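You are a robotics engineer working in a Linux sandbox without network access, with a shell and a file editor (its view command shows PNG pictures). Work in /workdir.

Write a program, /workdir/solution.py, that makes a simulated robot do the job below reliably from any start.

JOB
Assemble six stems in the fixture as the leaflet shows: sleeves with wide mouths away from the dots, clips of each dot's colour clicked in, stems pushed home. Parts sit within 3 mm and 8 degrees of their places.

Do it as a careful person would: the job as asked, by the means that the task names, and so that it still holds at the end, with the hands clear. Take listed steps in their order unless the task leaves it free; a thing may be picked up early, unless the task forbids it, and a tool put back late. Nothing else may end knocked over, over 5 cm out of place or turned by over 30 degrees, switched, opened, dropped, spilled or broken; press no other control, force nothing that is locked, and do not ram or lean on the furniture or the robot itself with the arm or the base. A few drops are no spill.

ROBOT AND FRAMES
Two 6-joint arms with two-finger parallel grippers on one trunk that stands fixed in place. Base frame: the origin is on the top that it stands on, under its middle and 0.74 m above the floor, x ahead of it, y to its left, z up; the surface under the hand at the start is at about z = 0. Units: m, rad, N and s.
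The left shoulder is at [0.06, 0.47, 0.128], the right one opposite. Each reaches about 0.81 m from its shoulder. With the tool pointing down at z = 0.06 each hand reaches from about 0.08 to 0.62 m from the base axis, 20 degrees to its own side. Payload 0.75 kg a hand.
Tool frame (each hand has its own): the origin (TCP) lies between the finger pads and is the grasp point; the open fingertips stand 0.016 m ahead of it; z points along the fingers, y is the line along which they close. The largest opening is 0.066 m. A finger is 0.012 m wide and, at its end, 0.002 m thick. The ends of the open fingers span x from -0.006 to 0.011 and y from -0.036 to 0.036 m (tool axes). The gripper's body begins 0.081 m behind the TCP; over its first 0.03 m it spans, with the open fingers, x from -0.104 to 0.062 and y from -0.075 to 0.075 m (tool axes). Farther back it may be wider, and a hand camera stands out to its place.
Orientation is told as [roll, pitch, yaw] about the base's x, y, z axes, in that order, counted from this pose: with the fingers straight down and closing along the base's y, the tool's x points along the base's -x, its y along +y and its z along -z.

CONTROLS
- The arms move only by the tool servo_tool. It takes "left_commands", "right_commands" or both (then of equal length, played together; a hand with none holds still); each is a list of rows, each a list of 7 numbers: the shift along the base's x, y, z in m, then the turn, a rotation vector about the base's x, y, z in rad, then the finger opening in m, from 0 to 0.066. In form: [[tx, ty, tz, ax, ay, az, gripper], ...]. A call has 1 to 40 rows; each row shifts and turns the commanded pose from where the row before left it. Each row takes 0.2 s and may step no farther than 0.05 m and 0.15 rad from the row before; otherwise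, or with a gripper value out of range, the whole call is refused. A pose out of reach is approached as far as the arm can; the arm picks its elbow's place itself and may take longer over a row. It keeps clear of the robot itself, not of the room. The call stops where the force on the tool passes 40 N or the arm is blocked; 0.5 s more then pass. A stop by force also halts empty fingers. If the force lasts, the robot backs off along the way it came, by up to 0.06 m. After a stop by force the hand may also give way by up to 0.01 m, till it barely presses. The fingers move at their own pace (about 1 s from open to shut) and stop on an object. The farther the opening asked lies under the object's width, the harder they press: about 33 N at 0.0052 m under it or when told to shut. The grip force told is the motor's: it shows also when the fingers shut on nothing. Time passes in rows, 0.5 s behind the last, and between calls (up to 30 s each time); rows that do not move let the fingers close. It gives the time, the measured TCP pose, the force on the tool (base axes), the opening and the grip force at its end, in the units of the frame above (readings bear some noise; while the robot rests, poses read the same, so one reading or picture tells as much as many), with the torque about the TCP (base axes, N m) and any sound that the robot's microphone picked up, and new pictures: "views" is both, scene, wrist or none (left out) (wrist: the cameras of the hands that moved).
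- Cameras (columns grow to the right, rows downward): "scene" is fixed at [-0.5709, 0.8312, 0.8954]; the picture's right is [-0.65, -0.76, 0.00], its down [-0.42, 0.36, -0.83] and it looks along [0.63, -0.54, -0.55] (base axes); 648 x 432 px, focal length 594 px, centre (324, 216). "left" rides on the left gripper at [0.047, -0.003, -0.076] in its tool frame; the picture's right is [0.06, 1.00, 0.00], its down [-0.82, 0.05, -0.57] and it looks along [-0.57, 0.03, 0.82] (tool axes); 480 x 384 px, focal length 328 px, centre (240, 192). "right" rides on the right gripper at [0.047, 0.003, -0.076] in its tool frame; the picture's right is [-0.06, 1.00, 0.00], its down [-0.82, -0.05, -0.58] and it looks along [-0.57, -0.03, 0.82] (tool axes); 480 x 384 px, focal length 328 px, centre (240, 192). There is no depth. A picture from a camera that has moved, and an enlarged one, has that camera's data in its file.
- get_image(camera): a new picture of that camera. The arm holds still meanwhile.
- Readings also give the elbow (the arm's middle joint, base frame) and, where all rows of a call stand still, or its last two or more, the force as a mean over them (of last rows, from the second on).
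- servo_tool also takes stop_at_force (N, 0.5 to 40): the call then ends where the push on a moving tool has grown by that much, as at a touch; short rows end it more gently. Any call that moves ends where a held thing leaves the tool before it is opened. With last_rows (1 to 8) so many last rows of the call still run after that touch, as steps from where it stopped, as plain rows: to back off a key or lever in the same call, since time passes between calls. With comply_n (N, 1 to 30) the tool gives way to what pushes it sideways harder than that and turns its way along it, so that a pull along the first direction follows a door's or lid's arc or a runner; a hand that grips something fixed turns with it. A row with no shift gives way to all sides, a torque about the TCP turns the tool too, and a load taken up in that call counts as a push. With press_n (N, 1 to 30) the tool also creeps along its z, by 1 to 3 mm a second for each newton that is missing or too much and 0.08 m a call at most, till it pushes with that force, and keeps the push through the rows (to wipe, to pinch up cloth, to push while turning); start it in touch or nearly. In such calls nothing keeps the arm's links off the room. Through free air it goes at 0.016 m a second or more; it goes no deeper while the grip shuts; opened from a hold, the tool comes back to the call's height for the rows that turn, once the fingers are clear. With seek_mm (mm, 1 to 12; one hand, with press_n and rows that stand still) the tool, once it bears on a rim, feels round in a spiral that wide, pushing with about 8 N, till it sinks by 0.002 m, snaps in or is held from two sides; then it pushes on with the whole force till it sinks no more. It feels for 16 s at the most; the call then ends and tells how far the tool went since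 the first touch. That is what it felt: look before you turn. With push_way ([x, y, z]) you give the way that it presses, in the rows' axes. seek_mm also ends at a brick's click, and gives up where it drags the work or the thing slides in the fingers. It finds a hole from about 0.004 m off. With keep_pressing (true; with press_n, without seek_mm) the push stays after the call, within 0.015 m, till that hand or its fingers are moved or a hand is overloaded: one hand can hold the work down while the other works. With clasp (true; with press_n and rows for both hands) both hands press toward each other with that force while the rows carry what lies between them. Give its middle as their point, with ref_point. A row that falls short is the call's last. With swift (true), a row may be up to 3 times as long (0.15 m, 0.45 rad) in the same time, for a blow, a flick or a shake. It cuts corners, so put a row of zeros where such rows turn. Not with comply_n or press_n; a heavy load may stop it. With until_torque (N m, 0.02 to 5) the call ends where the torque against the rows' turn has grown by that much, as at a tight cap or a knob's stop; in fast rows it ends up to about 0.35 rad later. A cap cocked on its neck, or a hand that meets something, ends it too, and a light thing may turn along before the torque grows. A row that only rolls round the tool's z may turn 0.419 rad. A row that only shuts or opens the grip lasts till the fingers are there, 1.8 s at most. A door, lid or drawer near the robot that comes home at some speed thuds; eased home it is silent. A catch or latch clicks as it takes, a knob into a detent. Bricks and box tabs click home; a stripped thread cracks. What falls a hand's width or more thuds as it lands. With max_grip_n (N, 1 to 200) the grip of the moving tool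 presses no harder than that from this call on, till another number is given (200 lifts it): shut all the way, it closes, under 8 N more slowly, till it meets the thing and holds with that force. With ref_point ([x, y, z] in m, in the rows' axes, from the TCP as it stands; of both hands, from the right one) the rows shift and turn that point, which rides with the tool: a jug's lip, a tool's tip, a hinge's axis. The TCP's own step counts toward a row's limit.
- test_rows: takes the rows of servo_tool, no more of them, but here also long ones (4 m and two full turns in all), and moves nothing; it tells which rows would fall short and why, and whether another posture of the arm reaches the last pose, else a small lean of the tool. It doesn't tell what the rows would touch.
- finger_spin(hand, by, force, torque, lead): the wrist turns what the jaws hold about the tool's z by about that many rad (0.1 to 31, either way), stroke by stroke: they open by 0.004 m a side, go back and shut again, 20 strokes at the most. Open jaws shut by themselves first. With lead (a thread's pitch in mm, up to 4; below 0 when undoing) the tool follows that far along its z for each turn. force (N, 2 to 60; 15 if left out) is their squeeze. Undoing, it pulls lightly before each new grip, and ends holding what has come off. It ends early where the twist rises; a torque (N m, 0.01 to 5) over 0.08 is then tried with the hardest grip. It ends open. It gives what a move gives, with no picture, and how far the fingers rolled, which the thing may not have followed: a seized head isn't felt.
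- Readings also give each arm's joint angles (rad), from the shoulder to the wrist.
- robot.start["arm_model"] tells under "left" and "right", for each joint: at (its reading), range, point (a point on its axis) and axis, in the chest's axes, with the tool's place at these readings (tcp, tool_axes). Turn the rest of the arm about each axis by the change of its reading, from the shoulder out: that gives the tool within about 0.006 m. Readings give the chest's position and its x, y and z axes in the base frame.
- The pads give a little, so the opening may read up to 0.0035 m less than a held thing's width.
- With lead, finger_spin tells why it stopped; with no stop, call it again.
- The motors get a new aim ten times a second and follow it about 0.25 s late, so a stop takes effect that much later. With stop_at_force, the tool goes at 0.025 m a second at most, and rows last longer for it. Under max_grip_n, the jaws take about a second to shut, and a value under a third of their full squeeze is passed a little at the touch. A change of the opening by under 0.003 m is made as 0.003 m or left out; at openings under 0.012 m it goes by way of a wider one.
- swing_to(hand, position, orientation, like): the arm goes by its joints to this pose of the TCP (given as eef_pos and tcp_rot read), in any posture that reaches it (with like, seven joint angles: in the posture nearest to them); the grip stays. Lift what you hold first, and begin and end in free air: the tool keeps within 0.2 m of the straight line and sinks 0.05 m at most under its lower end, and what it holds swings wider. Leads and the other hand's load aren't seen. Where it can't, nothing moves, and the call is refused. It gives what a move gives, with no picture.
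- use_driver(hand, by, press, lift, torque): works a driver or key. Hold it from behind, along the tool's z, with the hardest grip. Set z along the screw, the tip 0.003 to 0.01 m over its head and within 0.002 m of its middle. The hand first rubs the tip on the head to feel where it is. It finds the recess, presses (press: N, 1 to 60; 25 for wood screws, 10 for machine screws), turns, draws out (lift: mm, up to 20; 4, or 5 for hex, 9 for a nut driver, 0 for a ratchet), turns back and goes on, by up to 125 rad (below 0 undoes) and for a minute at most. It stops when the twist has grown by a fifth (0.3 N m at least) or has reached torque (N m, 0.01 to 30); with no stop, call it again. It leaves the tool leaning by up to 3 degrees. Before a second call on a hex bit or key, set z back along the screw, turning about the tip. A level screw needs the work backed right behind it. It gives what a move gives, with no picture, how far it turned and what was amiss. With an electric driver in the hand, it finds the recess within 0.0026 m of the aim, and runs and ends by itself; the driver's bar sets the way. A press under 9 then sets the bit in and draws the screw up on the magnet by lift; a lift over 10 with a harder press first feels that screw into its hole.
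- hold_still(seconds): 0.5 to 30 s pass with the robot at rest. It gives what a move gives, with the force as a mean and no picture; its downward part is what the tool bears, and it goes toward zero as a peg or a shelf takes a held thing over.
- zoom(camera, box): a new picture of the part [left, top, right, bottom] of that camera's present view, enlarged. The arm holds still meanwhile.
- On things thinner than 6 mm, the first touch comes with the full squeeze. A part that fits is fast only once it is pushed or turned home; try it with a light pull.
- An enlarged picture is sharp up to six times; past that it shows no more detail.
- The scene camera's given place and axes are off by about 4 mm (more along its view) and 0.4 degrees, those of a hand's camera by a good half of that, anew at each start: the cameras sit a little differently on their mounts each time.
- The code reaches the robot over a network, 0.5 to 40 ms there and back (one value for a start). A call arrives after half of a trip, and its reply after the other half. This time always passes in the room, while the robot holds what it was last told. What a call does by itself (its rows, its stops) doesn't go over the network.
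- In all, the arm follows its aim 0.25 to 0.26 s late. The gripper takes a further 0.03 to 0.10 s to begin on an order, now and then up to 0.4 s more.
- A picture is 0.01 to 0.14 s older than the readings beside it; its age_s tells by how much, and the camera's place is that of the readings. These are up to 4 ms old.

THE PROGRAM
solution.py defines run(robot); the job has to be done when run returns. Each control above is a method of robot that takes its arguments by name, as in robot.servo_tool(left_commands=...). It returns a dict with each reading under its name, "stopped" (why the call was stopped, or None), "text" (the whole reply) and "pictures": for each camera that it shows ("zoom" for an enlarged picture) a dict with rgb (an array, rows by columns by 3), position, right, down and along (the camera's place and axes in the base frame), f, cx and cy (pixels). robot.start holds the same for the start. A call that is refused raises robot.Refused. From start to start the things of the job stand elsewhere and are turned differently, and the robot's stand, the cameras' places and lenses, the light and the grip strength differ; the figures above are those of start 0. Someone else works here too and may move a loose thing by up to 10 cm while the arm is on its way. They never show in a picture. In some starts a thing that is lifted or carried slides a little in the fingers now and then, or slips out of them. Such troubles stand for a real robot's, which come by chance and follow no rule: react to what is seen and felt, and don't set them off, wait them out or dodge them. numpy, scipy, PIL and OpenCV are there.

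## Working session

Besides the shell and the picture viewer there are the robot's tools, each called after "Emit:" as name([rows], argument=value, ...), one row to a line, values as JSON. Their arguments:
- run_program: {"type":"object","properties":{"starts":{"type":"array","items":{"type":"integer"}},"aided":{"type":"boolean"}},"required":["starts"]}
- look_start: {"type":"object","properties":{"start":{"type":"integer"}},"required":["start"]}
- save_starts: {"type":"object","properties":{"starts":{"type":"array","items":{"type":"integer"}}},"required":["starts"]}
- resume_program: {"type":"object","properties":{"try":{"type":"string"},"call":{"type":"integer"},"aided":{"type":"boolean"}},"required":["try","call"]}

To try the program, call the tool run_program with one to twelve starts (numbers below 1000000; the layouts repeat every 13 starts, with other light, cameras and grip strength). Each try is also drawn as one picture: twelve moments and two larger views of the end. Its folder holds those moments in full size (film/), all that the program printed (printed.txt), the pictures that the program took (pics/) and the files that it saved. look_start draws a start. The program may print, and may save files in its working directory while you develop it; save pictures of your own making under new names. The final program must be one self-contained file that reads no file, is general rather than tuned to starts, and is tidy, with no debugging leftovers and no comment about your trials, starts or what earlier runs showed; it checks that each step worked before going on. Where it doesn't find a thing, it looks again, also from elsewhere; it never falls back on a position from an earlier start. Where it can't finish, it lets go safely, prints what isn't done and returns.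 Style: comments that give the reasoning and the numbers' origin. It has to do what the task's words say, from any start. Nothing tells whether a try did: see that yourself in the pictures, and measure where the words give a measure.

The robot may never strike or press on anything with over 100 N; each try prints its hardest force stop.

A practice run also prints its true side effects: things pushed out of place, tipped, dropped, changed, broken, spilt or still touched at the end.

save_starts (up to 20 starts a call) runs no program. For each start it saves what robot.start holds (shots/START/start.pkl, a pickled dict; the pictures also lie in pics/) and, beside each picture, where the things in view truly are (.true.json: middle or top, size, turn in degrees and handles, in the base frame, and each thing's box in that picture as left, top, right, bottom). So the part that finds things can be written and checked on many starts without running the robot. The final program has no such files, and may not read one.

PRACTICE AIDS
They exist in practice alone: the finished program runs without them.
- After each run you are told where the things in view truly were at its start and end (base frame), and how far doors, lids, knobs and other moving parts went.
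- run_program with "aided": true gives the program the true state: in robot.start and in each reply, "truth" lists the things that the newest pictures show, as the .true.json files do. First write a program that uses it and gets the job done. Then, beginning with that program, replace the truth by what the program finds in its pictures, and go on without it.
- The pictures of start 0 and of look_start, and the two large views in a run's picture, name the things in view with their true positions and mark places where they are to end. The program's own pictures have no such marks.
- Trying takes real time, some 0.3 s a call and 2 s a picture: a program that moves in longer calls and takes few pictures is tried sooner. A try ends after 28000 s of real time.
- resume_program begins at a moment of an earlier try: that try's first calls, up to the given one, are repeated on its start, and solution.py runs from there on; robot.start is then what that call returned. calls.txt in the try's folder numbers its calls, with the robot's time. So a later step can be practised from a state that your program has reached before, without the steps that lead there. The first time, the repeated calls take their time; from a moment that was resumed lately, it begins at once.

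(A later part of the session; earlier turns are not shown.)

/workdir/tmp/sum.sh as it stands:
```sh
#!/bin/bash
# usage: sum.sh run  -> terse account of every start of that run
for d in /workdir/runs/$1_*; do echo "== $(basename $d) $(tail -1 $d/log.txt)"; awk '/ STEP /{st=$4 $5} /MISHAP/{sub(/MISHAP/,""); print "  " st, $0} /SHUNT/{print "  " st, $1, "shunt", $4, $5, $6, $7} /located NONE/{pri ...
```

```bash
cd /workdir; sed -n 331,620p dev/p6_job.py
```

```text
        for _ in range(16):
            arm = self.busy
            if arm.load and arm.load.kind is kind and arm.grasp.square and arm.troubles < 2:
                return arm
            if arm.load:
                self.put_down(arm, self.holds[arm.load.kind.name])
            choice = self.choose(kind)
            if choice:
                self.pick(*choice)
            else:
                self.search(kind)
        raise Mishap(f"no {kind.name} can be taken")

    def see_load(self, arm, picture, loose):
        arm.check_grip()
        kind, arm.held = arm.load.kind, pinched(arm.held)
        if not kind.fits(arm.width):
            arm.grasp = arm.grasp._replace(square=False)
            raise Mishap(f"the {kind.name} has turned in the fingers")
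        # The fingers hide too much of a clip to tell a slide from a chance fit, but it can't be far off.
        held = arm.locate_held(picture, kind.shape, arm.follow_tip(picture) if kind is STEM else arm.held, loose,
                               slides=1 if arm.load.small else 3)
        if held is not None:
            arm.held = held
        elif not arm.load.small:
            raise Mishap(f"the {kind.name} can't be made out between the fingers")

    def bring(self, arm, place, bay, height):
        """Carry the load over its place and take bearings from a row of the bay's posts."""
        arm.check_grip()
        hand = shift(z=height) @ place @ inv(arm.held)
        hands = [arm.aimed(hand, np.array([bay.x, y, POSTS])) for y in (-48, 48)]
        self.travel(arm, self.plan.easiest(arm, sorted(hands, key=lambda other: norm(gap(hand, other))) + [hand]))
        picture = arm.picture()
        if not arm.load.small:
            self.see_load(arm, picture, spread(2, 0.7, 2, 1, 4, 1.5))
        if not self.see_fixture(arm, picture):
            raise Mishap("the fixture can't be made out")
        return picture

    def let_go(self, arm, rise):
        arm.relax()
        arm.grip(arm.grasp.opening)
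        arm.load = None
        arm.go(arm.hand @ shift(z=-rise), 15)

    def look_at(self, arm, point, z):
        """Open wide, rise to this height and take a picture of the point."""
        arm.opening = 66.0
        hand = raised(arm.hand, z)
        arm.go(self.plan.easiest(arm, [arm.aimed(hand, point), hand, shift(*(arm.base[:3, 1] * np.sign(arm.pivots[0, 1]) * 40)) @ hand]))
        picture = arm.picture()
        self.see_fixture(arm, picture)
        return picture

    # ---- the sleeves

    def fit_sleeve(self, bay):
        arm = self.fetch(SLEEVE, [bay.seat, bay.seat @ shift(z=26) @ turn(y=-TILT)])
        self.bring(arm, bay.seat @ turn(y=-TILT), bay, 50)
        self.seat_sleeve(arm, bay.seat)
        self.let_go(arm, 30)
        self.check_sleeve(arm, self.look_at(arm, bay.seat[:3, 3] + 20 * arm.hand[:3, 0] * (1, 1, 0), CRUISE), bay)
        self.plan.bench.append((bay.seat, (-56, -20, -40), (56, 20, 19)))       # with room for its clip

    def seat_sleeve(self, arm, seat):
        """The cradle leaves 0.7 mm at the ends, less than the arm's scatter. So the wide end goes
        in first, on a slant that brings it up to its stops. Pressed down there, the sleeve levels
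        between the pads; were the hand to level it, joints would turn back and make it swerve."""
        def hand_at(x, z):
            return seat @ shift(x, aside, z) @ turn(y=-TILT) @ inv(arm.held)

        def miss():
            return (inv(seat) @ arm.hand @ arm.held)[:3, 3]

        # At the stops the soft arm gives way round its shoulder. The posts leave it 1.4 mm for
        # that: a sleeve that is pressed on to one rolls over. So aim against it, or come again.
        aside = 0.5 * np.sign(arm.pivots[0, 1])
        for _ in range(3):
            for x, z, pace in ((10, 27, 20), (6.5, 18, 8), (3, 11, 4)):
                arm.go(hand_at(x, z), pace)
            arm.go(hand_at(-2.5, 5), 3, touching=True)
            if abs(miss()[1]) < 1.4 and miss()[0] > -3:
                break
            aside -= 0.4 * miss()[1]
        # Once it is nearly down and sinks no more, a harder push could only twist it in the fingers.
        for _ in range(4):
            height = miss()[2]
            if height < 1:
                break
            arm.lean(-4 * UP - 1.5 * seat[:3, 0])
            if height - 0.4 < miss()[2] < 3:
                break
        if miss()[2] > 4 or miss()[0] < -3.5:
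            raise Mishap("the sleeve is caught on the posts")

    def check_sleeve(self, arm, picture, bay):
        place = self.see_fitted(arm, picture, SLEEVE, [bay.seat @ turn(x=roll * DEG) for roll in (0, -30, 30)],
                                spread(1.5, 1.5, 1.5, 8, 2, 2), bay.sleeve)
        if not near(place, bay.seat, spread(2, 2, 2.5, 6, 2.5, 2.5)):
            bay.sleeve, bay.home = None, False
            self.plan.loose.append(Part(SLEEVE, bay.seat if place is None else place))
            raise Mishap("the sleeve does not sit in its cradle")
        bay.sleeve = place

    # ---- the clips

    def fit_clip(self, bay):
        kind = CLIPS[bay.colour]
        arm = self.fetch(kind, [shift(z=z) @ bay.pocket for z in (0, 20)])
        self.resee_sleeve(arm, self.bring(arm, bay.pocket, bay, 32), bay, spread(0.7, 0.7, 0.3, 1.5, 0.3, 0.5))
        arm.sounds = ""
        self.lay_clip(arm, bay)
        clip = self.see_clip(arm, bay)
        if near(clip, bay.pocket, spread(2.3, 2, 4.5, 12, 12, 10)):
            if "snap" in arm.sounds or self.press(arm, clip):
                bay.clip, bay.clicked = bay.pocket @ shift(z=-CLIP_PROUD), True
                return
            arm.grip(kind.opening)
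            clip = self.see_clip(arm, bay)
        if clip is None:
            self.find_lost(arm, kind, bay.pocket)
        else:
            self.plan.loose.append(Part(kind, clip))
        raise Mishap("the clip has not clicked in")

    def lay_clip(self, arm, bay):
        """The pocket leaves 1 mm all round, and a little more at the roller's open end. The clip
        is set down firmly, lest it drop and hop."""
        for z in (15, 8):
            arm.go(shift(z=z) @ bay.pocket @ inv(arm.held), 15)
        picture = arm.picture()
        self.see_load(arm, picture, spread(0.5, 0.3, 0.8, 1, 2, 1))
        self.resee_sleeve(arm, picture, bay, spread(0.5, 0.5, 0.3, 1, 0.3, 0.3))
        hand = bay.pocket @ shift(0.4) @ inv(arm.held)
        arm.sink(shift(z=4) @ hand)
        arm.settle(shift(z=3) @ hand, (0.8, 2.5))
        arm.sink(shift(z=-3) @ hand, touching=True)
        self.let_go(arm, 14)

    def see_clip(self, arm, bay):
        picture = arm.picture()
        self.resee_sleeve(arm, picture, bay, spread(0.7, 0.7, 0.3, 2, 0.3, 0.5))
        guess = bay.pocket @ shift(z=-CLIP_PROUD * ("snap" in arm.sounds))
        return arm.locate(picture, CLIPS[bay.colour].shape, [guess, guess @ turn(z=np.pi)], spread(2, 1.5, 0.5, 6, 6, 6))

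    def press(self, arm, clip):
        """Press on the clip with the shut fingertips, 4 N more at a time, until it clicks. In
        the grip it would only slide."""
        hand = arm.hand
        corner = max(((x, 0, 0) for x in (-5, 5)), key=lambda c: -apply(hand, c)[2])
        corner = np.array(corner) * min(1, abs(hand[2, 0]) / 0.1)
        hand = shift(*(apply(clip, (0, 0, CLIP_MIDDLE)) - apply(hand, corner))) @ hand
        arm.grip(0)
        arm.go(shift(z=5) @ hand, 8)
        arm.settle(shift(z=4) @ hand, (1.2, 2.5), 2)
        arm.sink(shift(z=-1) @ hand)
        for _ in range(7):
            if "snap" not in arm.sounds:
                arm.lean(-4 * UP)
        arm.go(shift(z=25) @ arm.hand, 15)
        return "snap" in arm.sounds

    # ---- the stems

    def fit_stem(self, bay):
        if bay.stem is None:
            self.thread(bay)
        self.push_home(self.arms[1], bay)

    def thread(self, bay):
        def stem_at(tip):
            # Aim 1 mm high: a sleeve that is lifted falls back, one that is pressed is levered out.
            return level(bay.sleeve) @ shift(tip - 108, 0, 1)

        arm = self.fetch(STEM, [shift(z=20) @ stem_at(70), stem_at(-90)])
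        # The fingers stop 15 mm short of the sleeve's mouth.
        last = min(85, -66 + 108 - inv(arm.held)[0, 3])
        self.resee_sleeve(arm, self.bring(arm, stem_at(last), bay, 50), bay, spread(0.7, 0.7, 0.3, 1.5, 0.3, 0.5))
        arm.go(shift(z=30) @ stem_at(-95) @ inv(arm.held))
        arm.go(stem_at(-80) @ inv(arm.held), 15)
        for _ in range(3):
            arm.go(stem_at(-68) @ inv(arm.held), 15)
            picture = arm.picture()
            self.see_load(arm, picture, spread(1, 0.5, 0.7, 1, 1, 0.7))
            self.see_fixture(arm, picture)      # first, since the rings of the mouth look alike
            self.resee_sleeve(arm, picture, bay, spread(0.5, 0.5, 0.3, 1, 0.3, 0.3))
            if norm(apply(inv(stem_at(-68)) @ arm.hand @ arm.held, (108, 0, 0))[1:]) < 4:
                break
        # Only ever forwards: a joint that turns back makes the hand swerve. The steps are
        # short at the mouth, so that a miss is felt before it pushes hard.
        for tip in np.r_[-60, -53, -46, np.linspace(-38, last, 9)]:
            arm.go(stem_at(tip) @ inv(arm.held), 8)
            lag = -(inv(stem_at(tip)) @ arm.hand @ arm.held)[0, 3]
            if lag > 5 and tip < 50:
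                for back in np.arange(tip - lag - 12, -90, -15):
                    arm.go(stem_at(back) @ inv(arm.held), 8)
                raise Mishap("the stem is stuck")
        bay.stem = arm.hand @ arm.held
        self.let_go(arm, 18)

    def push_home(self, arm, bay):
        """Push the head with the fingers' front edges, which leaves the stem free to follow the
        bore. Leaning back by 20 degrees makes these edges upright."""
        axis = level(bay.sleeve)
        head = apply(inv(axis) @ bay.stem, (-108, 0, 0))[0]

        def hand_at(x, z=-9):
            return axis @ hand_pose(x, 0, z, 0, -20 * DEG)

        if arm is not self.busy or norm(gap(arm.hand, hand_at(head))[:3]) > 120:
            self.travel(arm, self.plan.above(arm, hand_at(head - 32)))
        arm.opening = 6.0
        arm.go(hand_at(head - 32, 14))
        for x in np.linspace(min(head - 22, -100), -88, max(int((-88 - head) / 15), 0) + 3):
            arm.go(hand_at(x), 8)
        forwards = axis[:3, 0]
        arm.feel(forwards, 18)
        arm.lean(10 * forwards)
        arm.go(hand_at(-100, 0), 10)
        arm.go(hand_at(-100, 25), 15)
        bay.stem = axis @ shift(HOME, 0, -BORE_PLAY)
        picture = self.look_at(arm, apply(axis, (-55, 0, 0)), CRUISE)
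        self.check_sleeve(arm, picture, bay)
        home = level(bay.sleeve) @ shift(HOME, 0, -BORE_PLAY)
        place = self.see_fitted(arm, picture, STEM, [home], spread(4, 1, 0.3, 2, 0.2, 1), bay.stem)
        if not near(place, home, spread(2, 2.5, 2.5, 8, 4, 4)):
            bay.stem = home @ shift(-60) if place is None else place
            raise Mishap("the stem is not home")
        bay.home = True
        self.plan.bench.append((home, (-108, -9, -40), (108, 9, 7)))

    # ---- the whole

    def recover(self):
        """Get the hand into free air, and see where a lost part has got to."""
        arm, lost = self.busy, None
        if arm.load and not arm.holding:
            lost, arm.load = (arm.load.kind, arm.hand @ arm.held), None
        arm.troubles += 1
        arm.bad_poses.append(arm.hand)
        arm.go(self.plan.above(arm, arm.hand), 20)
        if lost:
            self.find_lost(arm, *lost)

    def attempt(self, goal, bay):
        """Do this step in this bay, and before it any earlier one that has come undone."""
        steps, mishap = {"sleeve": self.fit_sleeve, "clip": self.fit_clip, "stem": self.fit_stem}, None
        for _ in range(TRIES):
            try:
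                if mishap:
                    self.recover()
                while goal in bay.lacks():
                    steps[bay.lacks()[0]](bay)
                return
            except self.failures as error:
                mishap = error
                print(f"Bay {bay.number + 1}: {mishap}.")
        raise Mishap(f"bay {bay.number + 1} can't be finished")

    def withdraw(self):
        """Lay down what is still in the fingers, and get clear of the work."""
        for _ in range(3):
            with suppress(*self.failures):
                if self.busy.load:
                    self.recover()
                if self.busy.load:
                    self.put_down(self.busy, None)
                return self.park(self.busy)

    def run(self):
        """The leaflet's order: the nearest bay whole, then five sleeves, five clips, five stems."""
        first, *others = self.bays
        try:
            self.prepare()
            for bays in ([first], others):
                for goal, bay in product(("sleeve", "clip", "stem"), bays):
                    self.attempt(goal, bay)
        except self.failures as error:
            print(f"Giving up: {error}.")
        self.withdraw()
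        missing = [f"the {step} in bay {bay.number + 1}" for bay in self.bays for step in bay.lacks()]
        print(f"Not done: {', '.join(missing)}." if missing else "All six stems are assembled.")


def run(robot):
    Job(robot).run()
```

```bash
cd /workdir; tmp/sum.sh 042 60 2>/dev/null | cut -c1-220 | head -70; cat tmp/r.sh
```

```text
== 042_start104 [863 1134s] END real 904s
  sleeve0 [100 215s]  the sleeve is caught on the posts
  stem0 [163 none 0.00
  sleeve3 [273 438s]  the sleeve does not sit in its cradle
  sleeve4 [326 519s]  the sleeve does not sit in its cradle
  sleeve5 [354 shunt ('sleeve', '(-273.4,-273.7,12.5|0.0,0.0,150.5)', 'right', 4.3,
  stem2 [606 none 0.00
  stem4 [725 986s]  the fingers did not close on the stem
  stem5 [783 shunt ('stem', '(-242.4,242.5,5.5|0.0,0.0,-117.0)', 'left', 2.1,
== 042_start105 [757 1001s] END real 770s
  sleeve5 [278 shunt ('sleeve', '(-291.0,-228.0,12.5|0.0,0.0,-79.2)', 'right', 3.1,
  stem3 [576 none 0.00
  stem5 [680 shunt ('stem', '(235.4,335.5,5.5|0.0,0.0,-114.6)', 'left', 2.1,
== 042_start106 [829 1101s] END real 839s
  sleeve1 [178 shunt ('sleeve', '(-242.2,-162.6,12.5|0.0,0.0,55.3)', 'right', 5.6,
  sleeve1 [199 shunt ('sleeve', '(-215.5,-146.8,13.2|-42.0,0.0,-2.7)', 'right', 2.4,
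  sleeve1 [217 shunt ('sleeve', '(-199.2,-183.2,13.2|-42.0,0.0,-63.2)', 'right', 3.7,
  clip4 [462 shunt ('green clip', '(-107.1,-386.6,20.0|0.0,0.0,-91.6)', 'right',
  stem5 [751 shunt ('stem', '(-141.2,371.8,5.5|0.0,0.0,-92.1)', 'left', 3.7,
== 042_start107 [1127 1497s] END real 1101s
  sleeve0 [70 none 0.00
  sleeve4 [256 shunt ('sleeve', '(273.3,-299.5,12.5|0.0,0.0,-15.9)', 'right', 4.7,
  sleeve5 [307 shunt ('sleeve', '(-155.7,-511.0,12.5|0.0,0.0,108.4)', 'right', 8.4,
  sleeve5 [328 shunt ('sleeve', '(-105.0,-488.4,13.2|-42.0,0.0,79.3)', 'right', 1.4,
  sleeve5 [346 shunt ('sleeve', '(-104.9,-489.9,13.2|-42.0,0.0,19.8)', 'right', 1.2,
  clip1 [403 636s]  the clip has not clicked in
  clip1 [444 685s]  the clip has not clicked in
  clip2 [477 shunt ('green clip', '(-186.2,-380.1,20.0|0.0,0.0,-70.0)', 'right',
  clip2 [536 791s]  the clip has not clicked in
  clip2 [540 shunt ('green clip', '(-22.3,-0.7,63.7|78.9,89.5,79.1)', 'left',
  clip2 [543 shunt ('green clip', '(-20.1,-2.5,60.5|104.2,-2.0,-89.7)', 'right',
  clip2 [568 shunt ('green clip', '(49.3,-141.1,5.4|90.0,-0.0,-89.2)', 'right',
  clip3 [606 shunt ('blue clip', '(-212.9,-308.1,20.0|0.0,0.0,-70.9)', 'right',
  clip4 [654 shunt ('green clip', '(-200.6,-341.9,20.0|0.0,0.0,-69.4)', 'right',
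  clip5 [704 shunt ('red clip', '(-238.3,-236.7,20.0|0.0,0.0,-70.1)', 'right',
  clip5 [760 1074s]  the clip has not clicked in
  stem2 [867 none 0.32
  stem3 [927 1267s]  the stem is stuck
  stem4 [981 1325s]  the fingers did not close on the stem
  stem4 [998 none 0.33
  stem5 [1034 shunt ('stem', '(-258.1,292.4,5.5|0.0,0.0,-111.7)', 'left', 6.7,
  stem5 [1048 1397s]  the stem has slipped out
  stem5 [1052 shunt ('stem', '(-251.5,258.0,5.5|0.0,0.0,-101.5)', 'left', 4.1,
== 042_start109 [770 972s] END real 757s
  stem0 [138 none 0.39
  clip2 [322 shunt ('green clip', '(-158.8,-351.2,20.0|0.0,0.0,-101.7)', 'right',
  clip4 [404 shunt ('green clip', '(-155.4,-316.8,20.0|0.0,0.0,-99.9)', 'right',
  stem5 [692 shunt ('stem', '(-160.7,217.9,5.5|0.0,0.0,-60.8)', 'left', 1.4,
== 042_start111 [783 1012s] END real 778s
  sleeve0 [65 shunt ('sleeve', '(-318.6,-237.9,13.2|-42.0,0.0,72.0)', 'right', 12.2,
  sleeve5 [272 shunt ('sleeve', '(-317.7,-237.4,12.5|0.0,0.0,73.9)', 'right', 11.9,
  sleeve5 [292 shunt ('sleeve', '(-214.5,-210.0,13.2|-42.0,0.0,-16.3)', 'right', 4.2,
  clip2 [352 shunt ('green clip', '(-119.5,-356.0,20.0|0.0,0.0,-98.4)', 'right',
  clip4 [432 shunt ('green clip', '(-122.8,-393.8,20.0|0.0,0.0,-96.2)', 'right',
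  clip4 [434 shunt ('green clip', '(-124.9,-395.7,20.0|0.0,0.0,-96.4)', 'right',
#!/bin/bash
# usage: r.sh run from to -> moves between those calls
awk -F'[][]' -v a=$2 -v b=$3 '{split($2,x," "); if (x[1]>=a && x[1]<=b) print}' $(ls -d /workdir/runs/$1* | head -1)/log.txt | grep -v "match\|located (0.0\|TRUTH\|known" | cut -c1-${4:-150}
```

```bash
cd /workdir; tmp/r.sh 042_start107 905 1060 190 | grep -v "match" | head -150
```

```text
[905 1244s]   l 3 [ -1.1 -17.  -75.6] g66  -> [374.4 271.2  45.7] F [1.0, 0.3, 2.4] w66.1 
[905 1244s]   go (10.0,272.2,31.9|0.0,-12.0,-84.8) off [ 0.5 -0.6  0.1]
[906 1244s]   located (15.4,218.4,5.3|0.0,0.8,-84.5) score 0.85 hand (10.5,271.5,33.1|-0.3,-12.4,-84.9)
[907 1245s]   l 3 [ -0.2  -1.7 -14.8] g26  -> [373.3 270.2  28.9] F [2.1, -0.5, 2.0] w25.8 
[907 1245s]   go (10.5,269.9,18.2|0.0,-12.0,-84.5) off [-0.8  1.2 -2.2]
[908 1246s]   l 2 [ 0.6 -3.  -4.5] g26  -> [374.5 267.3  23.7] F [0.8, 0.7, 2.0] w25.8 
[908 1246s]   go (10.6,268.5,11.3|0.0,-12.0,-84.5) off [ 0.5 -0.2 -0.8]
[909 1247s]   l 1 [ 0.1 -0.6 -2.9] g26  -> [374.4 265.6  21.1] F [0.5, 0.2, 4.4] w25.8 
[910 1248s]   l 1 [ 0.1 -0.6 -2.9] g26  -> [374.6 265.4  19. ] F [0.5, -0.9, 3.2] w25.8 
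[911 1248s]   l 1 [ 0.1 -0.6 -2.9] g26  -> [374.9 265.4  16.9] F [-1.3, 2.2, 10.3] w26.2 
[912 1249s]   l 1 [-0.   0.4  1.9] g26  -> [374.8 265.4  17. ] F [-1.2, 1.8, 4.9] w25.8 
[912 1249s]   felt (11.5,266.5,3.8|0.0,-12.0,-84.3)
[913 1250s]   l 1 [0. 0. 0.] g0  -> [374.4 265.2  17. ] F [-1.5, 1.1, 3.5] w8.0 
[914 1251s]   l 3 [ 6.4 -3.4 28.8] g0  -> [375.1 264.3  36.1] F [-0.6, 1.6, -4.7] w8.0 
[914 1251s]   go (11.0,266.2,19.8|-0.1,-12.0,-84.5) off [ 0.4 -1.   2.9]
[915 1253s]   l 4 [ 0.9 16.6 67.1] g0  -> [377.2 276.2 100.5] F [-0.2, -0.6, -4.6] w8.0 
[915 1253s]   go (10.2,279.3,90.0|-0.1,-11.8,-84.6) off [ 2.2 -3.3 -3.1]
[916 1255s]   l 7 [  11.5 -228.    -4. ] g0  -> [388.4  53.6 100.2] F [-6.2, 8.2, -1.7] w8.0 
[916 1255s]   go (27.5,54.8,89.7|-0.0,-12.0,-90.1) off [-2.6  3.4 -5.9]
[917 1255s]   held (46.9,0.0,-9.3|0.0,16.2,0.0) -> (45.7,0.1,-9.9|0.0,16.4,0.2)
[917 1255s]   located (24.0,-0.8,42.7|-0.0,0.0,-89.8) score 0.69 hand (24.8,60.1,83.9|-0.4,-11.0,-89.9)
[918 1257s]   l 6 [  0.1 198.8  -8.4] g0  -> [394.5 247.5  92.7] F [7.4, -4.3, -0.4] w8.0 
[918 1257s]   go (23.1,248.8,70.4|0.0,-16.4,-89.9) off [ 7.6 -2.4  8.6]
[919 1259s]   l 4 [-10.6 -15.7 -47.8] g0  -> [384.1 231.9  53.5] F [1.4, 0.2, 2.9] w8.0 
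[919 1259s]   go (23.1,233.8,40.4|0.0,-16.4,-89.9) off [-2.2 -2.3 -0.9]
[920 1260s]   l 2 [  6.3 -12.2   5.4] g0  -> [385.9 222.9  54.2] F [-5.0, 4.6, 0.7] w8.0 
[920 1260s]   go (23.2,221.8,40.4|0.0,-16.4,-89.9) off [-0.7  1.1 -0.3]
[921 1260s]   held (45.9,0.0,-9.1|0.0,15.4,0.0) -> (45.2,-0.3,-9.2|-0.1,16.3,-0.1)
[921 1260s]   located (23.8,-0.8,42.6|0.4,0.0,-89.9) score 0.70 hand (21.9,223.1,39.4|-0.3,-15.9,-90.0)
[922 1262s]   l 3 [  2.7 -10.5   0.8] g0  -> [387.4 212.8  53.9] F [-5.9, 4.4, -0.2] w8.0 
[922 1262s]   go (23.6,213.2,39.8|0.1,-16.3,-89.8) off [ 0.  -0.  -0.9]
[923 1263s]   l 2 [-0.9 -6.4  0.7] g0  -> [387.4 206.   54.6] F [-5.5, 5.1, -1.0] w8.0 
[923 1263s]   go (23.6,206.2,39.8|0.1,-16.3,-89.8) off [-0.1  0.3 -0.2]
[924 1264s]   l 2 [ 1.1 -8.   0.5] g0  -> [389.6 201.7  55.6] F [-5.8, 8.0, 0.9] w8.0 
[924 1264s]   go (23.7,199.2,39.8|0.1,-16.3,-89.8) off [2.3 3.4 0.6]
[925 1265s]   l 3 [ -2.5 -11.7  -0.5] g0  -> [391.7 201.2  51.5] F [-8.9, 14.3, 0.6] w8.0 
[925 1265s]   go (23.7,191.2,39.8|0.1,-16.3,-89.8) off [ 4.2 11.  -3.4]
[926 1266s]   l 3 [-5.3 17.4  8.8] g0  -> [383.2 200.3  59.4] F [7.0, -4.8, -0.7] w8.0 
[926 1266s]   go (23.6,214.1,39.8|0.1,-16.3,-89.8) off [ -3.9 -13.7   4.7]
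[927 1267s]   l 5 [ 3.2 29.8 -5.2] g0  -> [385.2 226.6  57.4] F [6.4, -5.0, -2.1] w8.0 
[927 1267s]   go (23.6,229.1,39.8|0.1,-16.3,-89.8) off [-2.  -2.7  3. ]
[927 1267s] MISHAP the stem is stuck
[929 1269s]   l 4 [ 5.4 11.7 51.6] g0  -> [385.2 239.7 102.9] F [-0.9, -0.2, -3.9] w8.0 
[929 1269s]   go (21.4,240.4,90.0|0.3,-16.5,-90.3) off [-0.5 -1.6 -1.3]
[930 1271s]   l 7 [   3.4 -186.2   -6.1] g0  -> [395.5  57.5  97.4] F [-6.6, 8.0, -1.6] w8.0 
[930 1271s]   go (27.4,58.6,89.8|0.1,-16.3,-89.8) off [ 5.   2.3 -8.9]
[931 1271s]   held (45.6,-0.0,-7.7|-0.0,14.3,-0.0) -> (45.1,-0.2,-7.2|0.3,14.6,0.1)
[931 1271s]   located (24.5,-0.6,42.5|0.4,-0.1,-90.1) score 0.61 hand (32.3,60.3,81.5|0.0,-15.3,-89.5)
[932 1274s]   l 6 [ -4.8 195.4  -6.9] g0  -> [391.8 247.8  94.4] F [5.5, -4.5, -1.5] w8.0 
[932 1274s]   go (25.0,247.9,69.1|-0.3,-14.6,-90.1) off [ 2.6 -0.9 11.4]
[933 1275s]   l 4 [ -5.6 -17.3 -50.6] g0  -> [385.1 234.9  52.7] F [0.8, 0.4, 3.2] w8.0 
[933 1275s]   go (25.0,232.9,39.1|-0.3,-14.6,-90.1) off [-3.6  1.9 -0.6]
[934 1276s]   l 2 [  7.5 -16.5   5. ] g0  -> [388.3 220.3  51.6] F [-6.3, 4.3, -0.7] w8.0 
[934 1276s]   go (25.0,220.9,39.1|-0.3,-14.6,-90.1) off [-0.4 -0.2 -1.8]
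[935 1276s]   held (45.2,0.0,-6.8|0.0,14.0,0.0) -> (45.0,-0.2,-7.0|0.2,14.6,0.1)
[935 1276s]   located (24.6,-0.6,42.5|0.4,0.0,-90.0) score 0.75 hand (24.6,220.9,36.5|-0.5,-14.4,-90.1)
[936 1278s]   l 2 [ 0.3 -8.4  2.6] g0  -> [389.7 212.6  54.1] F [-5.7, 5.3, 0.7] w8.0 
[936 1278s]   go (25.0,212.7,38.9|-0.2,-14.6,-90.0) off [1.  0.7 0. ]
[937 1279s]   l 2 [-0.1 -8.4  0.3] g0  -> [390.1 205.9  53.8] F [-5.8, 5.8, 0.6] w8.0 
[937 1279s]   go (25.0,205.7,38.9|-0.2,-14.6,-90.0) off [ 1.7  1.2 -0.4]
[938 1280s]   l 3 [-2.7 -7.8  0.3] g0  -> [386.6 197.5  53.9] F [-6.8, 5.3, -0.9] w8.0 
[938 1280s]   go (25.0,198.7,38.9|-0.2,-14.6,-90.0) off [-1.9 -0.1 -0.3]
[939 1281s]   l 2 [ 1.9 -8.1  0.4] g0  -> [388.8 190.   54.7] F [-5.3, 4.7, -0.5] w8.0 
[939 1281s]   go (25.0,190.7,38.9|-0.2,-14.6,-90.0) off [0.3 0.7 0.5]
[940 1282s]   l 3 [ -0.4 -16.3  -0.3] g0  -> [390.1 173.5  55. ] F [-6.3, 5.5, 0.1] w8.0 
[940 1282s]   go (25.0,175.3,38.9|-0.2,-14.6,-90.0) off [ 1.6 -0.2  0.7]
[941 1283s]   l 3 [ -0.8 -16.1  -0.3] g0  -> [389.7 156.7  53.8] F [-5.7, 6.1, 0.1] w8.0 
[941 1283s]   go (24.9,159.9,38.9|-0.2,-14.6,-90.0) off [ 1.6 -1.2 -0.8]
[942 1284s]   l 3 [ -2.5 -13.8   0.6] g0  -> [386.4 142.6  54.1] F [-5.7, 5.5, 1.0] w8.0 
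[942 1284s]   go (24.9,144.5,38.9|-0.2,-14.6,-90.0) off [-1.8  0.4 -0.5]
[943 1286s]   l 4 [  1.7 -16.    0.7] g0  -> [389.  128.2  53.8] F [-6.0, 6.7, -0.1] w8.0 
[943 1286s]   go (24.9,129.2,38.9|-0.2,-14.6,-90.0) off [ 0.8  1.6 -0.9]
[944 1287s]   l 3 [ -1.  -17.3   1.2] g0  -> [388.1 111.   55.3] F [-6.3, 7.0, -0.9] w8.0 
[944 1287s]   go (24.9,113.8,38.9|-0.2,-14.6,-90.0) off [0.2 0.1 0.3]
[945 1288s]   l 2 [ -0.2 -15.7  -0.2] g0  -> [388.5  94.2  55.8] F [-5.2, 7.1, 0.3] w8.0 
[945 1288s]   go (24.9,98.4,38.9|-0.2,-14.6,-90.0) off [ 0.7 -1.1  0.7]
[946 1288s]   l 2 [ -0.8 -14.6  -0.5] g0  -> [386.9  78.8  55.6] F [-7.0, 6.4, -1.1] w8.0 
[946 1288s]   go (24.9,83.0,38.9|-0.2,-14.6,-90.0) off [-0.8 -0.8  0.3]
[947 1289s]   l 2 [  0.7 -14.8  -0.2] g0  -> [388.9  63.8  55.8] F [-6.6, 9.0, -0.3] w8.0 
[947 1289s]   go (24.9,67.7,38.9|-0.2,-14.6,-90.0) off [ 1.3 -0.2  0.4]
[948 1290s]   l 1 [0.8 1.9 3.8] g0  -> [389.2  63.5  55.9] F [0.3, -0.6, 0.0] w8.0 
[949 1291s]   l 1 [0. 0. 0.] g26  -> [389.4  63.3  56.1] F [0.1, -0.4, -1.1] w25.8 
[950 1292s]   l 3 [ 4.2  3.7 26.2] g26  -> [388.4  67.3  70. ] F [0.1, -0.6, -3.9] w25.8 
[950 1292s]   go (26.7,71.5,57.0|0.1,-14.6,-90.1) off [-1.3 -0.7 -3.4]
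[951 1294s]   l 4 [-3.4 97.7 -3.7] g6  -> [390.3 160.   76.4] F [6.6, -5.9, -0.4] w5.7 
[951 1294s]   go (24.7,162.2,56.5|0.0,-20.0,-90.0) off [ 2.7 -2.8  5.3]
[952 1295s]   l 5 [ -6.5  -9.5 -39. ] g6  -> [387.1 155.8  48.5] F [1.5, -1.2, 3.2] w5.7 
[952 1295s]   go (24.7,152.2,33.5|0.0,-20.0,-90.0) off [-0.1  3.2  0.3]
[953 1296s]   l 4 [  3.6 -22.6   4.5] g6  -> [385.3 136.3  48.3] F [-5.4, 6.1, -0.2] w5.7 
[953 1296s]   go (24.6,136.0,33.5|0.0,-20.0,-90.0) off [-2.   0.5 -0.1]
[954 1298s]   l 3 [  1.8 -17.1   0.4] g6  -> [388.  119.3  46.5] F [-4.9, 6.6, 0.5] w5.7 
[954 1298s]   go (24.6,119.8,33.5|0.0,-20.0,-90.0) off [ 0.8  0.2 -2.2]
[955 1299s]   l 3 [ -1.  -16.6   2.4] g6  -> [387.7 103.9  47.8] F [-5.3, 5.9, 1.0] w5.7 
[955 1299s]   go (24.6,103.6,33.5|0.0,-20.0,-90.0) off [ 0.8  1.2 -1.2]
[956 1300s]   l 3 [ -0.8 -17.7   1.4] g6  -> [386.8  85.1  49.9] F [-5.0, 6.8, 0.2] w5.7 
[956 1300s]   go (24.6,87.4,33.5|0.0,-20.0,-90.0) off [-0.1 -1.   0.7]
[957 1300s]   l 1 [ 0. -3.  0.] g6  -> [387.2  81.6  50. ] F [-5.6, 7.1, 0.0] w5.7 
[958 1301s]   l 1 [ 0. -3.  0.] g6  -> [387.2  79.4  50.9] F [-5.9, 8.0, -0.2] w5.7 
[959 1302s]   l 1 [ 0. -3.  0.] g6  -> [388.2  79.2  49. ] F [-5.5, 8.5, -0.5] w5.7 
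[960 1302s]   l 1 [ 0. -3.  0.] g6  -> [389.   79.   48.5] F [-8.7, 12.2, 2.1] w5.7 
[961 1303s]   l 1 [-0.   6.2 -0. ] g6  -> [389.3  79.3  47.8] F [3.4, -1.8, 2.1] w5.7 
[961 1303s]   felt (27.0,80.9,32.0|-0.2,-19.4,-89.6)
[962 1304s]   l 4 [-11.8 -21.7   7. ] g6  -> [389.9  78.5  47.9] F [-1.1, 13.9, 3.6] w5.7 
[962 1304s]   lean [ -0. -10.   0.] (27.7,80.0,32.1|-0.0,-19.6,-89.7)
[963 1306s]   l 5 [12.9 44.6  8.1] g6  -> [387.7  95.8  58.2] F [6.8, -7.5, -1.4] w5.7 
[963 1306s]   go (24.6,99.4,42.5|0.0,-20.0,-90.0) off [ 0.7 -2.6  0.1]
[964 1307s]   l 3 [ 2.7  0.1 29.5] g6  -> [386.5  98.5  82.2] F [-1.2, -0.9, -3.4] w5.7 
[964 1307s]   go (24.6,99.4,67.5|0.0,-20.0,-90.0) off [-1.1  0.  -0.6]
[965 1308s]   l 2 [  1.8 -31.1  11.7] g66  -> [392.5  71.  105.6] F [-6.1, 6.4, -0.9] w65.7 
[965 1308s]   go (28.7,70.5,90.0|-0.5,-19.7,-90.3) off [ 0.8  1.9 -0.2]
[966 1308s]   located (24.6,-0.1,43.0|1.2,0.2,-90.3) score 0.66 hand (29.8,74.3,88.3|-0.3,-19.8,-90.1)
[966 1308s]   TRUE [('sleeve', [390, 1, 43], -90.0, 0), ('stem', [390, -31, 40], -90.0, 0), ('clip', [390, -2, 55], -90.0, 0)]
[966 1308s]   located (25.3,-33.4,40.4|-1.1,0.2,-90.3) score 0.71 hand (29.8,74.4,88.3|-0.3,-19.8,-90.1)
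[966 1308s] CHECKPOINT stem4 966
[966 1308s] STEP stem 4 real 1004s
[966 1308s]  CHOSE ('stem', '(83.3,328.8,5.5|0.0,0.0,-94.5)', 'left', 0.0, '(-48.3,0.0,-3.0|0.0,-12.0,0.0)', 'square')
[967 1313s]   l 10 [ 64.5 329.3   1.3] g66  -> [455.7 394.6 111.6] F [-9.1, 0.4, -1.6] w65.7 
[967 1313s]   go (88.6,395.5,90.0|0.0,-12.0,-94.5) off [ 3.  -3.5  8.4]
[968 1313s]   located (82.1,331.6,5.5|0.0,0.1,-94.0) score 0.89 hand (91.7,392.0,98.4|-0.4,-13.6,-94.4)
[969 1315s]   l 3 [-10.5  -9.9 -70.6] g66  -> [446.8 389.5  49. ] F [1.8, -0.2, 2.3] w65.7 
[969 1315s]   go (85.9,386.0,31.9|0.0,-12.0,-94.0) off [-2.5  1.9  3.5]
[970 1315s]   located (82.1,332.7,5.5|0.0,0.3,-94.0) score 0.75 hand (83.4,387.7,35.6|0.4,-12.2,-94.4)
[971 1316s]   l 4 [  2.2  -4.3 -17.3] g26  -> [449.4 383.7  28.8] F [1.7, 0.3, 2.6] w25.8 
[971 1316s]   go (85.7,384.2,18.2|0.0,-12.0,-94.0) off [ 0.4 -1.9 -2.9]
[972 1317s]   l 2 [-0.5  0.4 -4. ] g26  -> [447.9 382.   23.3] F [-1.5, 0.8, 3.0] w25.8 
[972 1317s]   go (85.6,382.8,11.3|0.0,-12.0,-94.0) off [-1.1 -2.1 -1.5]
[973 1318s]   l 2 [1.2 2.3 0. ] g26  -> [450.1 383.   23. ] F [2.4, -0.3, 1.7] w25.8 
[973 1318s]   go (85.6,382.8,9.9|-0.3,-11.4,-94.0) off [ 1.2 -0.9 -0.4]
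[974 1319s]   l 2 [-2.2  0.9 -0. ] g26  -> [447.6 384.6  22.5] F [-0.8, 1.3, 2.2] w25.8 
[974 1319s]   go (85.6,382.8,9.5|-0.3,-11.4,-94.0) off [-1.6  0.8 -0.5]
[975 1320s]   l 2 [ 2.6 -1.2  0.1] g26  -> [449.  384.1  21.2] F [-1.3, 0.3, 1.1] w25.8 
[975 1320s]   go (85.6,382.8,9.0|-0.3,-11.4,-94.0) off [-0.1  0.3 -1.3]
[976 1321s]   l 2 [ 6.  -1.2 14.6] g26  -> [449.4 383.2  24.7] F [-0.2, -0.2, -4.6] w25.8 
[976 1321s]   go (85.6,382.8,11.3|-0.4,-11.4,-94.0) off [ 0.4 -0.7 -0.2]
[977 1321s]   l 1 [-0.  -0.6 -2.9] g26  -> [450.2 383.1  25.1] F [-0.4, 0.4, -2.5] w25.8 
[978 1322s]   l 1 [-0.  -0.6 -2.9] g26  -> [451.5 383.   25. ] F [-3.3, 0.5, -1.6] w25.8 
[979 1323s]   l 1 [0.1 1.3 6.1] g26  -> [449.8 383.1  25.9] F [-0.6, 0.0, -3.9] w25.8 
[979 1323s]   felt (86.3,381.9,12.4|-0.2,-11.4,-94.2)
[980 1324s]   l 1 [0. 0. 0.] g0  -> [450.4 382.2  27.2] F [-2.2, -0.3, -3.5] w0.0 
[981 1325s]   l 1 [0. 0. 0.] g26  -> [450.4 382.3  27.6] F [-0.5, 0.2, -2.9] w25.8 
[981 1325s] MISHAP the fingers did not close on the stem
[983 1326s]   l 5 [ 2.9 16.5 78.1] g26  -> [455.  395.7 101.4] F [-0.1, -0.8, -4.1] w25.8 
[983 1326s]   go (88.4,396.6,90.0|-0.1,-11.7,-94.7) off [ 2.5 -3.1 -1.9]
[983 1326s]  CHOSE ('stem', '(82.1,332.7,16.5|0.0,0.0,-94.0)', 'left', 0.8, '(-47.5,0.0,-2.5|0.0,-18.0,0.0)', 'square')
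[984 1328s]   l 2 [-9.5 17.3 -3.9] g66  -> [451.5 415.5 105. ] F [7.8, -0.3, -0.3] w66.1 
[984 1328s]   go (87.3,408.3,90.0|0.0,-18.0,-94.0) off [1.  2.6 2.9]
[985 1328s]   located (83.3,327.4,5.5|0.0,0.3,-94.6) score 0.77 hand (88.3,410.9,93.0|0.1,-17.6,-93.5)
[986 1329s]   l 3 [ -0.8 -30.6 -70.6] g66  -> [449.5 387.6  43.7] F [1.3, -0.3, 3.4] w66.1 
[986 1329s]   go (87.9,384.0,31.6|0.0,-18.0,-94.6) off [-0.9 -0.5  0. ]
[987 1329s]   located (83.8,328.1,5.4|0.0,0.6,-94.7) score 0.78 hand (86.9,383.3,32.3|0.0,-18.7,-95.0)
```

```bash
cd /workdir; tmp/r.sh 042_start107 386 445 170 | grep -v "go (" | head -120
```

```text
[386 619s]   r 2 [1.  0.1 6.9] g24  -> [ 137.1 -266.2   37.1] F [0.8, 5.0, -2.0] w24.3 
[387 620s]   r 2 [-0.4  0.  -7.4] g24  -> [ 137.9 -265.4   32. ] F [1.0, -0.1, 2.0] w24.3 
[388 621s]   r 1 [0. 0. 0.] g0  -> [ 137.7 -266.4   31.1] F [-0.9, -1.8, 2.5] w10.3 
[389 622s]   r 3 [ 1.8  6.5 24.1] g0  -> [ 138.  -263.    50.9] F [-1.2, 0.3, -3.3] w10.3 
[390 623s]   r 3 [-2.5  4.4 38. ] g0  -> [ 138.7 -258.    87.9] F [0.9, 0.0, -3.3] w10.3 
[391 626s]   r 8 [156.4 225.7  10.7] g0  -> [288.  -32.3  96.9] F [-4.2, -8.4, -1.4] w10.3 
[392 626s]   located (-71.4,0.3,42.6|0.5,-0.8,-89.9) score 0.74 hand (-76.4,-41.1,78.6|-1.2,9.9,90.2)
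[393 628s]   r 4 [ 1.2 37.8 -9.8] g0  -> [296.2   5.9  87.3] F [-4.8, -11.5, -1.7] w10.3 
[394 628s]   r 2 [-3.6 -3.9  1.1] g0  -> [293.9   3.2  76.8] F [6.4, 13.3, -0.5] w10.3 
[395 628s]   held (1.5,-0.0,5.4|0.0,8.1,180.0) -> (1.1,0.3,5.1|0.7,8.9,179.5)
[395 628s]   located (-71.9,-0.2,42.6|0.7,-1.0,-89.8) score 0.70 hand (-70.1,-3.9,57.8|-0.3,9.1,89.8)
[396 630s]   r 2 [-2.4 -2.1 -0.1] g0  -> [290.5  -0.1  78.3] F [0.6, 0.5, -1.9] w10.3 
[397 630s]   r 2 [ 2.8  2.9 -2.9] g0  -> [292.9   2.8  75.1] F [6.1, 12.7, 0.4] w10.3 
[398 631s]   r 2 [-1.1 -1.9  0.1] g0  -> [292.2   1.6  74.6] F [2.0, 5.3, -1.6] w10.3 
[399 632s]   r 3 [  0.2   0.6 -14.5] g0  -> [293.    4.2  75.2] F [1.0, 0.9, 2.4] w10.3 
[400 633s]   r 1 [ 2.7  2.9 13.7] g0  -> [294.3   6.9  82.7] F [-4.2, -10.0, -1.4] w10.3 
[401 635s]   r 1 [0. 0. 0.] g24  -> [294.6   6.6  83.1] F [-2.4, -3.9, -1.0] w23.9 
[402 636s]   r 2 [ 1.2  4.6 16.7] g24  -> [296.    9.8 101.5] F [-5.4, -11.8, -1.3] w23.9 
[403 636s]   located (-71.9,0.4,42.7|1.2,-0.9,-89.9) score 0.65 hand (-68.0,3.2,81.8|-0.7,7.8,90.1)
[403 636s]   located (-70.8,0.1,58.5|1.5,-0.4,-98.5) score 0.83 hand (-68.1,3.1,81.8|-0.7,7.8,90.1)
[403 636s] MISHAP the clip has not clicked in
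[405 637s]   r 1 [-0.1  0.9  8.2] g24  -> [296.1  10.  108.6] F [-5.5, -12.4, -1.4] w23.9 
[405 637s]  CHOSE ('blue clip', '(-70.8,0.1,58.5|1.5,-0.4,-98.5)', 'left', 0.0, '(0.0,0.0,-2.0|0.0,0.0,0.0)', 'square')
[406 641s]   r 15 [ 113.1 -440.   117.5] g66  -> [ 408.  -425.2  230.6] F [-6.1, -0.2, -3.1] w65.7 
[407 644s]   l 15 [-127.5 -441.4 -115.7] g66  -> [291.4  -9.3  98.3] F [-5.7, 11.1, -1.6] w66.1 
[408 644s]   located (-70.4,3.1,58.3|-2.7,23.6,-98.3) score 0.74 hand (-71.4,0.1,80.6|-1.5,-0.1,-98.3)
[409 654s]   l 2 [ 0.4  4.8 13.9] g66  -> [293.5  -7.4 102.3] F [6.5, -12.2, 2.0] w66.1 
[410 654s]   located (-70.7,1.8,58.3|-2.7,12.5,-98.1) score 0.73 hand (-68.9,2.2,84.3|-0.2,-0.0,-98.3)
[411 656s]   l 3 [ -2.1   0.1 -24.8] g24  -> [291.4  -6.7  90.3] F [0.4, 0.0, 1.9] w24.3 
[412 657s]   l 2 [-0.3 -1.4 -7.1] g24  -> [292.   -8.3  85.6] F [1.2, -1.6, 2.9] w24.3 
[413 658s]   l 2 [ -0.4   0.4 -11.4] g24  -> [290.8  -7.6  74.7] F [0.8, -1.5, 2.7] w24.3 
[414 659s]   l 1 [0. 0. 0.] g0  -> [289.8  -7.2  73.3] F [-2.2, 7.0, 0.7] w10.3 
[415 660s]   l 3 [ 1.4 -3.2 32.4] g0  -> [290.3  -7.5  85.6] F [0.1, 0.5, -4.1] w10.3 
[416 661s]   l 1 [ 0.2 -0.1 22. ] g0  -> [290.7  -8.5 106.1] F [-0.5, -0.6, -3.8] w10.3 
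[417 662s]   l 4 [  1.7 -35.5  -3.9] g0  -> [292.  -47.8 108. ] F [5.7, -12.6, 1.0] w10.3 
[418 662s]   located (-71.5,0.3,42.7|0.9,-0.7,-89.9) score 0.61 hand (-69.2,-41.3,90.5|1.5,-13.1,-90.2)
[419 664s]   l 4 [ -2.2  39.1 -20.6] g0  -> [288.9  -8.3  89.2] F [4.0, -10.8, -1.0] w10.3 
[420 665s]   l 2 [  0.4   0.6 -21.1] g0  -> [288.2  -7.7  81.9] F [1.0, -2.1, 3.1] w10.3 
[421 665s]   held (0.4,0.0,2.8|-0.0,12.6,-0.0) -> (0.8,0.3,2.5|0.8,11.7,0.4)
[421 665s]   located (-71.6,0.5,42.6|0.8,-0.2,-90.0) score 0.64 hand (-73.3,-2.2,65.4|0.8,-13.7,-90.1)
[422 666s]   l 3 [ 2.7 -3.6 -0.6] g0  -> [288.5  -7.5  75.8] F [-4.1, 7.5, -0.3] w10.3 
[423 667s]   l 2 [ 1.5 -1.8  0.3] g0  -> [290.3  -9.9  76.2] F [-5.6, 8.5, -0.4] w10.3 
[424 668s]   l 2 [-1.4  2.6 -0.4] g0  -> [290.7  -8.7  75.8] F [-3.7, 6.0, -0.2] w10.3 
[425 669s]   l 2 [-1.7  0.1 -0. ] g0  -> [289.1  -6.6  74.9] F [-5.1, 7.8, -0.2] w10.3 
[426 670s]   l 2 [ 1.  -2.8  0.3] g0  -> [290.1  -9.1  76.7] F [-2.8, 5.8, 0.1] w10.3 
[427 671s]   l 3 [ -2.2   3.8 -14.2] g0  -> [290.5 -10.8  75. ] F [-0.1, 1.3, 9.0] w10.3 
[428 672s]   l 1 [ 0.3 -5.4 15. ] g0  -> [290.9 -11.2  75.4] F [-0.4, 0.6, -1.4] w10.3 
[429 673s]   l 1 [0. 0. 0.] g24  -> [290.6 -11.   75.4] F [-2.0, 3.3, -1.2] w23.9 
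[430 674s]   l 2 [ 3.9  2.6 22.5] g24  -> [289.2 -10.3  87.2] F [2.5, -5.3, -2.6] w23.9 
[431 674s]   located (-71.4,0.0,42.7|0.2,-0.1,-90.0) score 0.63 hand (-72.6,-4.6,70.3|0.3,-13.5,-90.3)
[431 674s]   located (-70.6,-3.4,58.4|0.4,-2.4,-81.7) score 0.69 hand (-72.7,-4.6,70.3|0.3,-13.5,-90.3)
[432 675s]   l 1 [0. 0. 0.] g0  -> [289.5 -10.1  88.3] F [0.7, -1.8, -3.3] w0.0 
[433 676s]   l 2 [  0.9  -2.8 -15.2] g0  -> [290.9 -12.9  83.8] F [-5.0, 8.8, -0.8] w0.0 
[434 677s]   l 3 [-1.3  2.  -9.9] g0  -> [291.6 -13.9  79.9] F [-0.5, -2.3, 2.3] w0.0 
[435 678s]   l 1 [-1.2  2.6 -7.2] g0  -> [292.1 -13.   77.9] F [-0.7, 2.2, 6.7] w0.0 
[435 678s]   lean [-0. -0. -4.] (-69.7,-7.4,61.0|0.1,-13.8,-90.0)
[436 679s]   l 1 [-1.2  2.6 -7.2] g0  -> [292.4 -12.3  78.1] F [-2.6, 4.7, 12.4] w0.0 
[436 679s]   lean [-0. -0. -4.] (-69.5,-6.6,61.2|-0.1,-13.5,-89.9)
[437 680s]   l 1 [-1.2  2.6 -7.2] g0  -> [292.4 -12.4  78. ] F [0.0, -1.0, 16.1] w0.0 
[437 680s]   lean [-0. -0. -4.] (-69.5,-6.7,61.1|-0.1,-13.5,-89.9)
[438 680s]   l 1 [-1.2  2.6 -7.2] g0  -> [293.1 -11.5  77.8] F [-1.7, 5.0, 19.5] w0.0 
[438 680s]   lean [-0. -0. -4.] (-68.8,-5.8,60.9|-0.1,-13.4,-89.9)
[439 681s]   l 1 [-1.2  2.6 -7.1] g0  -> [293.1 -11.5  77.7] F [-2.5, 4.8, 23.3] w0.0 
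[439 681s]   lean [-0. -0. -4.] (-68.8,-5.7,60.8|-0.1,-13.3,-89.9)
[440 682s]   l 1 [-1.2  2.6 -7.1] g0  -> [293.  -11.4  77.5] F [-0.8, 1.1, 27.0] w0.0 
[440 682s]   lean [-0. -0. -4.] (-68.9,-5.7,60.6|-0.1,-13.3,-89.9)
[441 682s]   l 1 [-1.2  2.6 -7.1] g0  -> [293.  -11.4  77.4] F [-1.4, 3.6, 31.2] w0.0 
[441 682s]   lean [-0. -0. -4.] (-68.9,-5.7,60.5|-0.1,-13.3,-89.8)
[442 684s]   l 5 [  9.8 -21.   90.3] g0  -> [293.7 -12.5  99.4] F [0.2, 0.0, -4.6] w0.0 
[443 685s]   l 1 [0. 0. 0.] g24  -> [294.9 -13.7 102.8] F [0.9, -2.1, -2.0] w23.9 
[444 685s]   located (-71.7,0.0,42.7|0.9,0.0,-89.8) score 0.71 hand (-67.0,-8.0,86.0|0.1,-13.5,-89.9)
[444 685s]   located (-71.9,-1.4,58.3|-1.5,0.7,-92.9) score 0.83 hand (-67.0,-8.1,86.0|0.1,-13.5,-89.9)
[444 685s] MISHAP the clip has not clicked in
```

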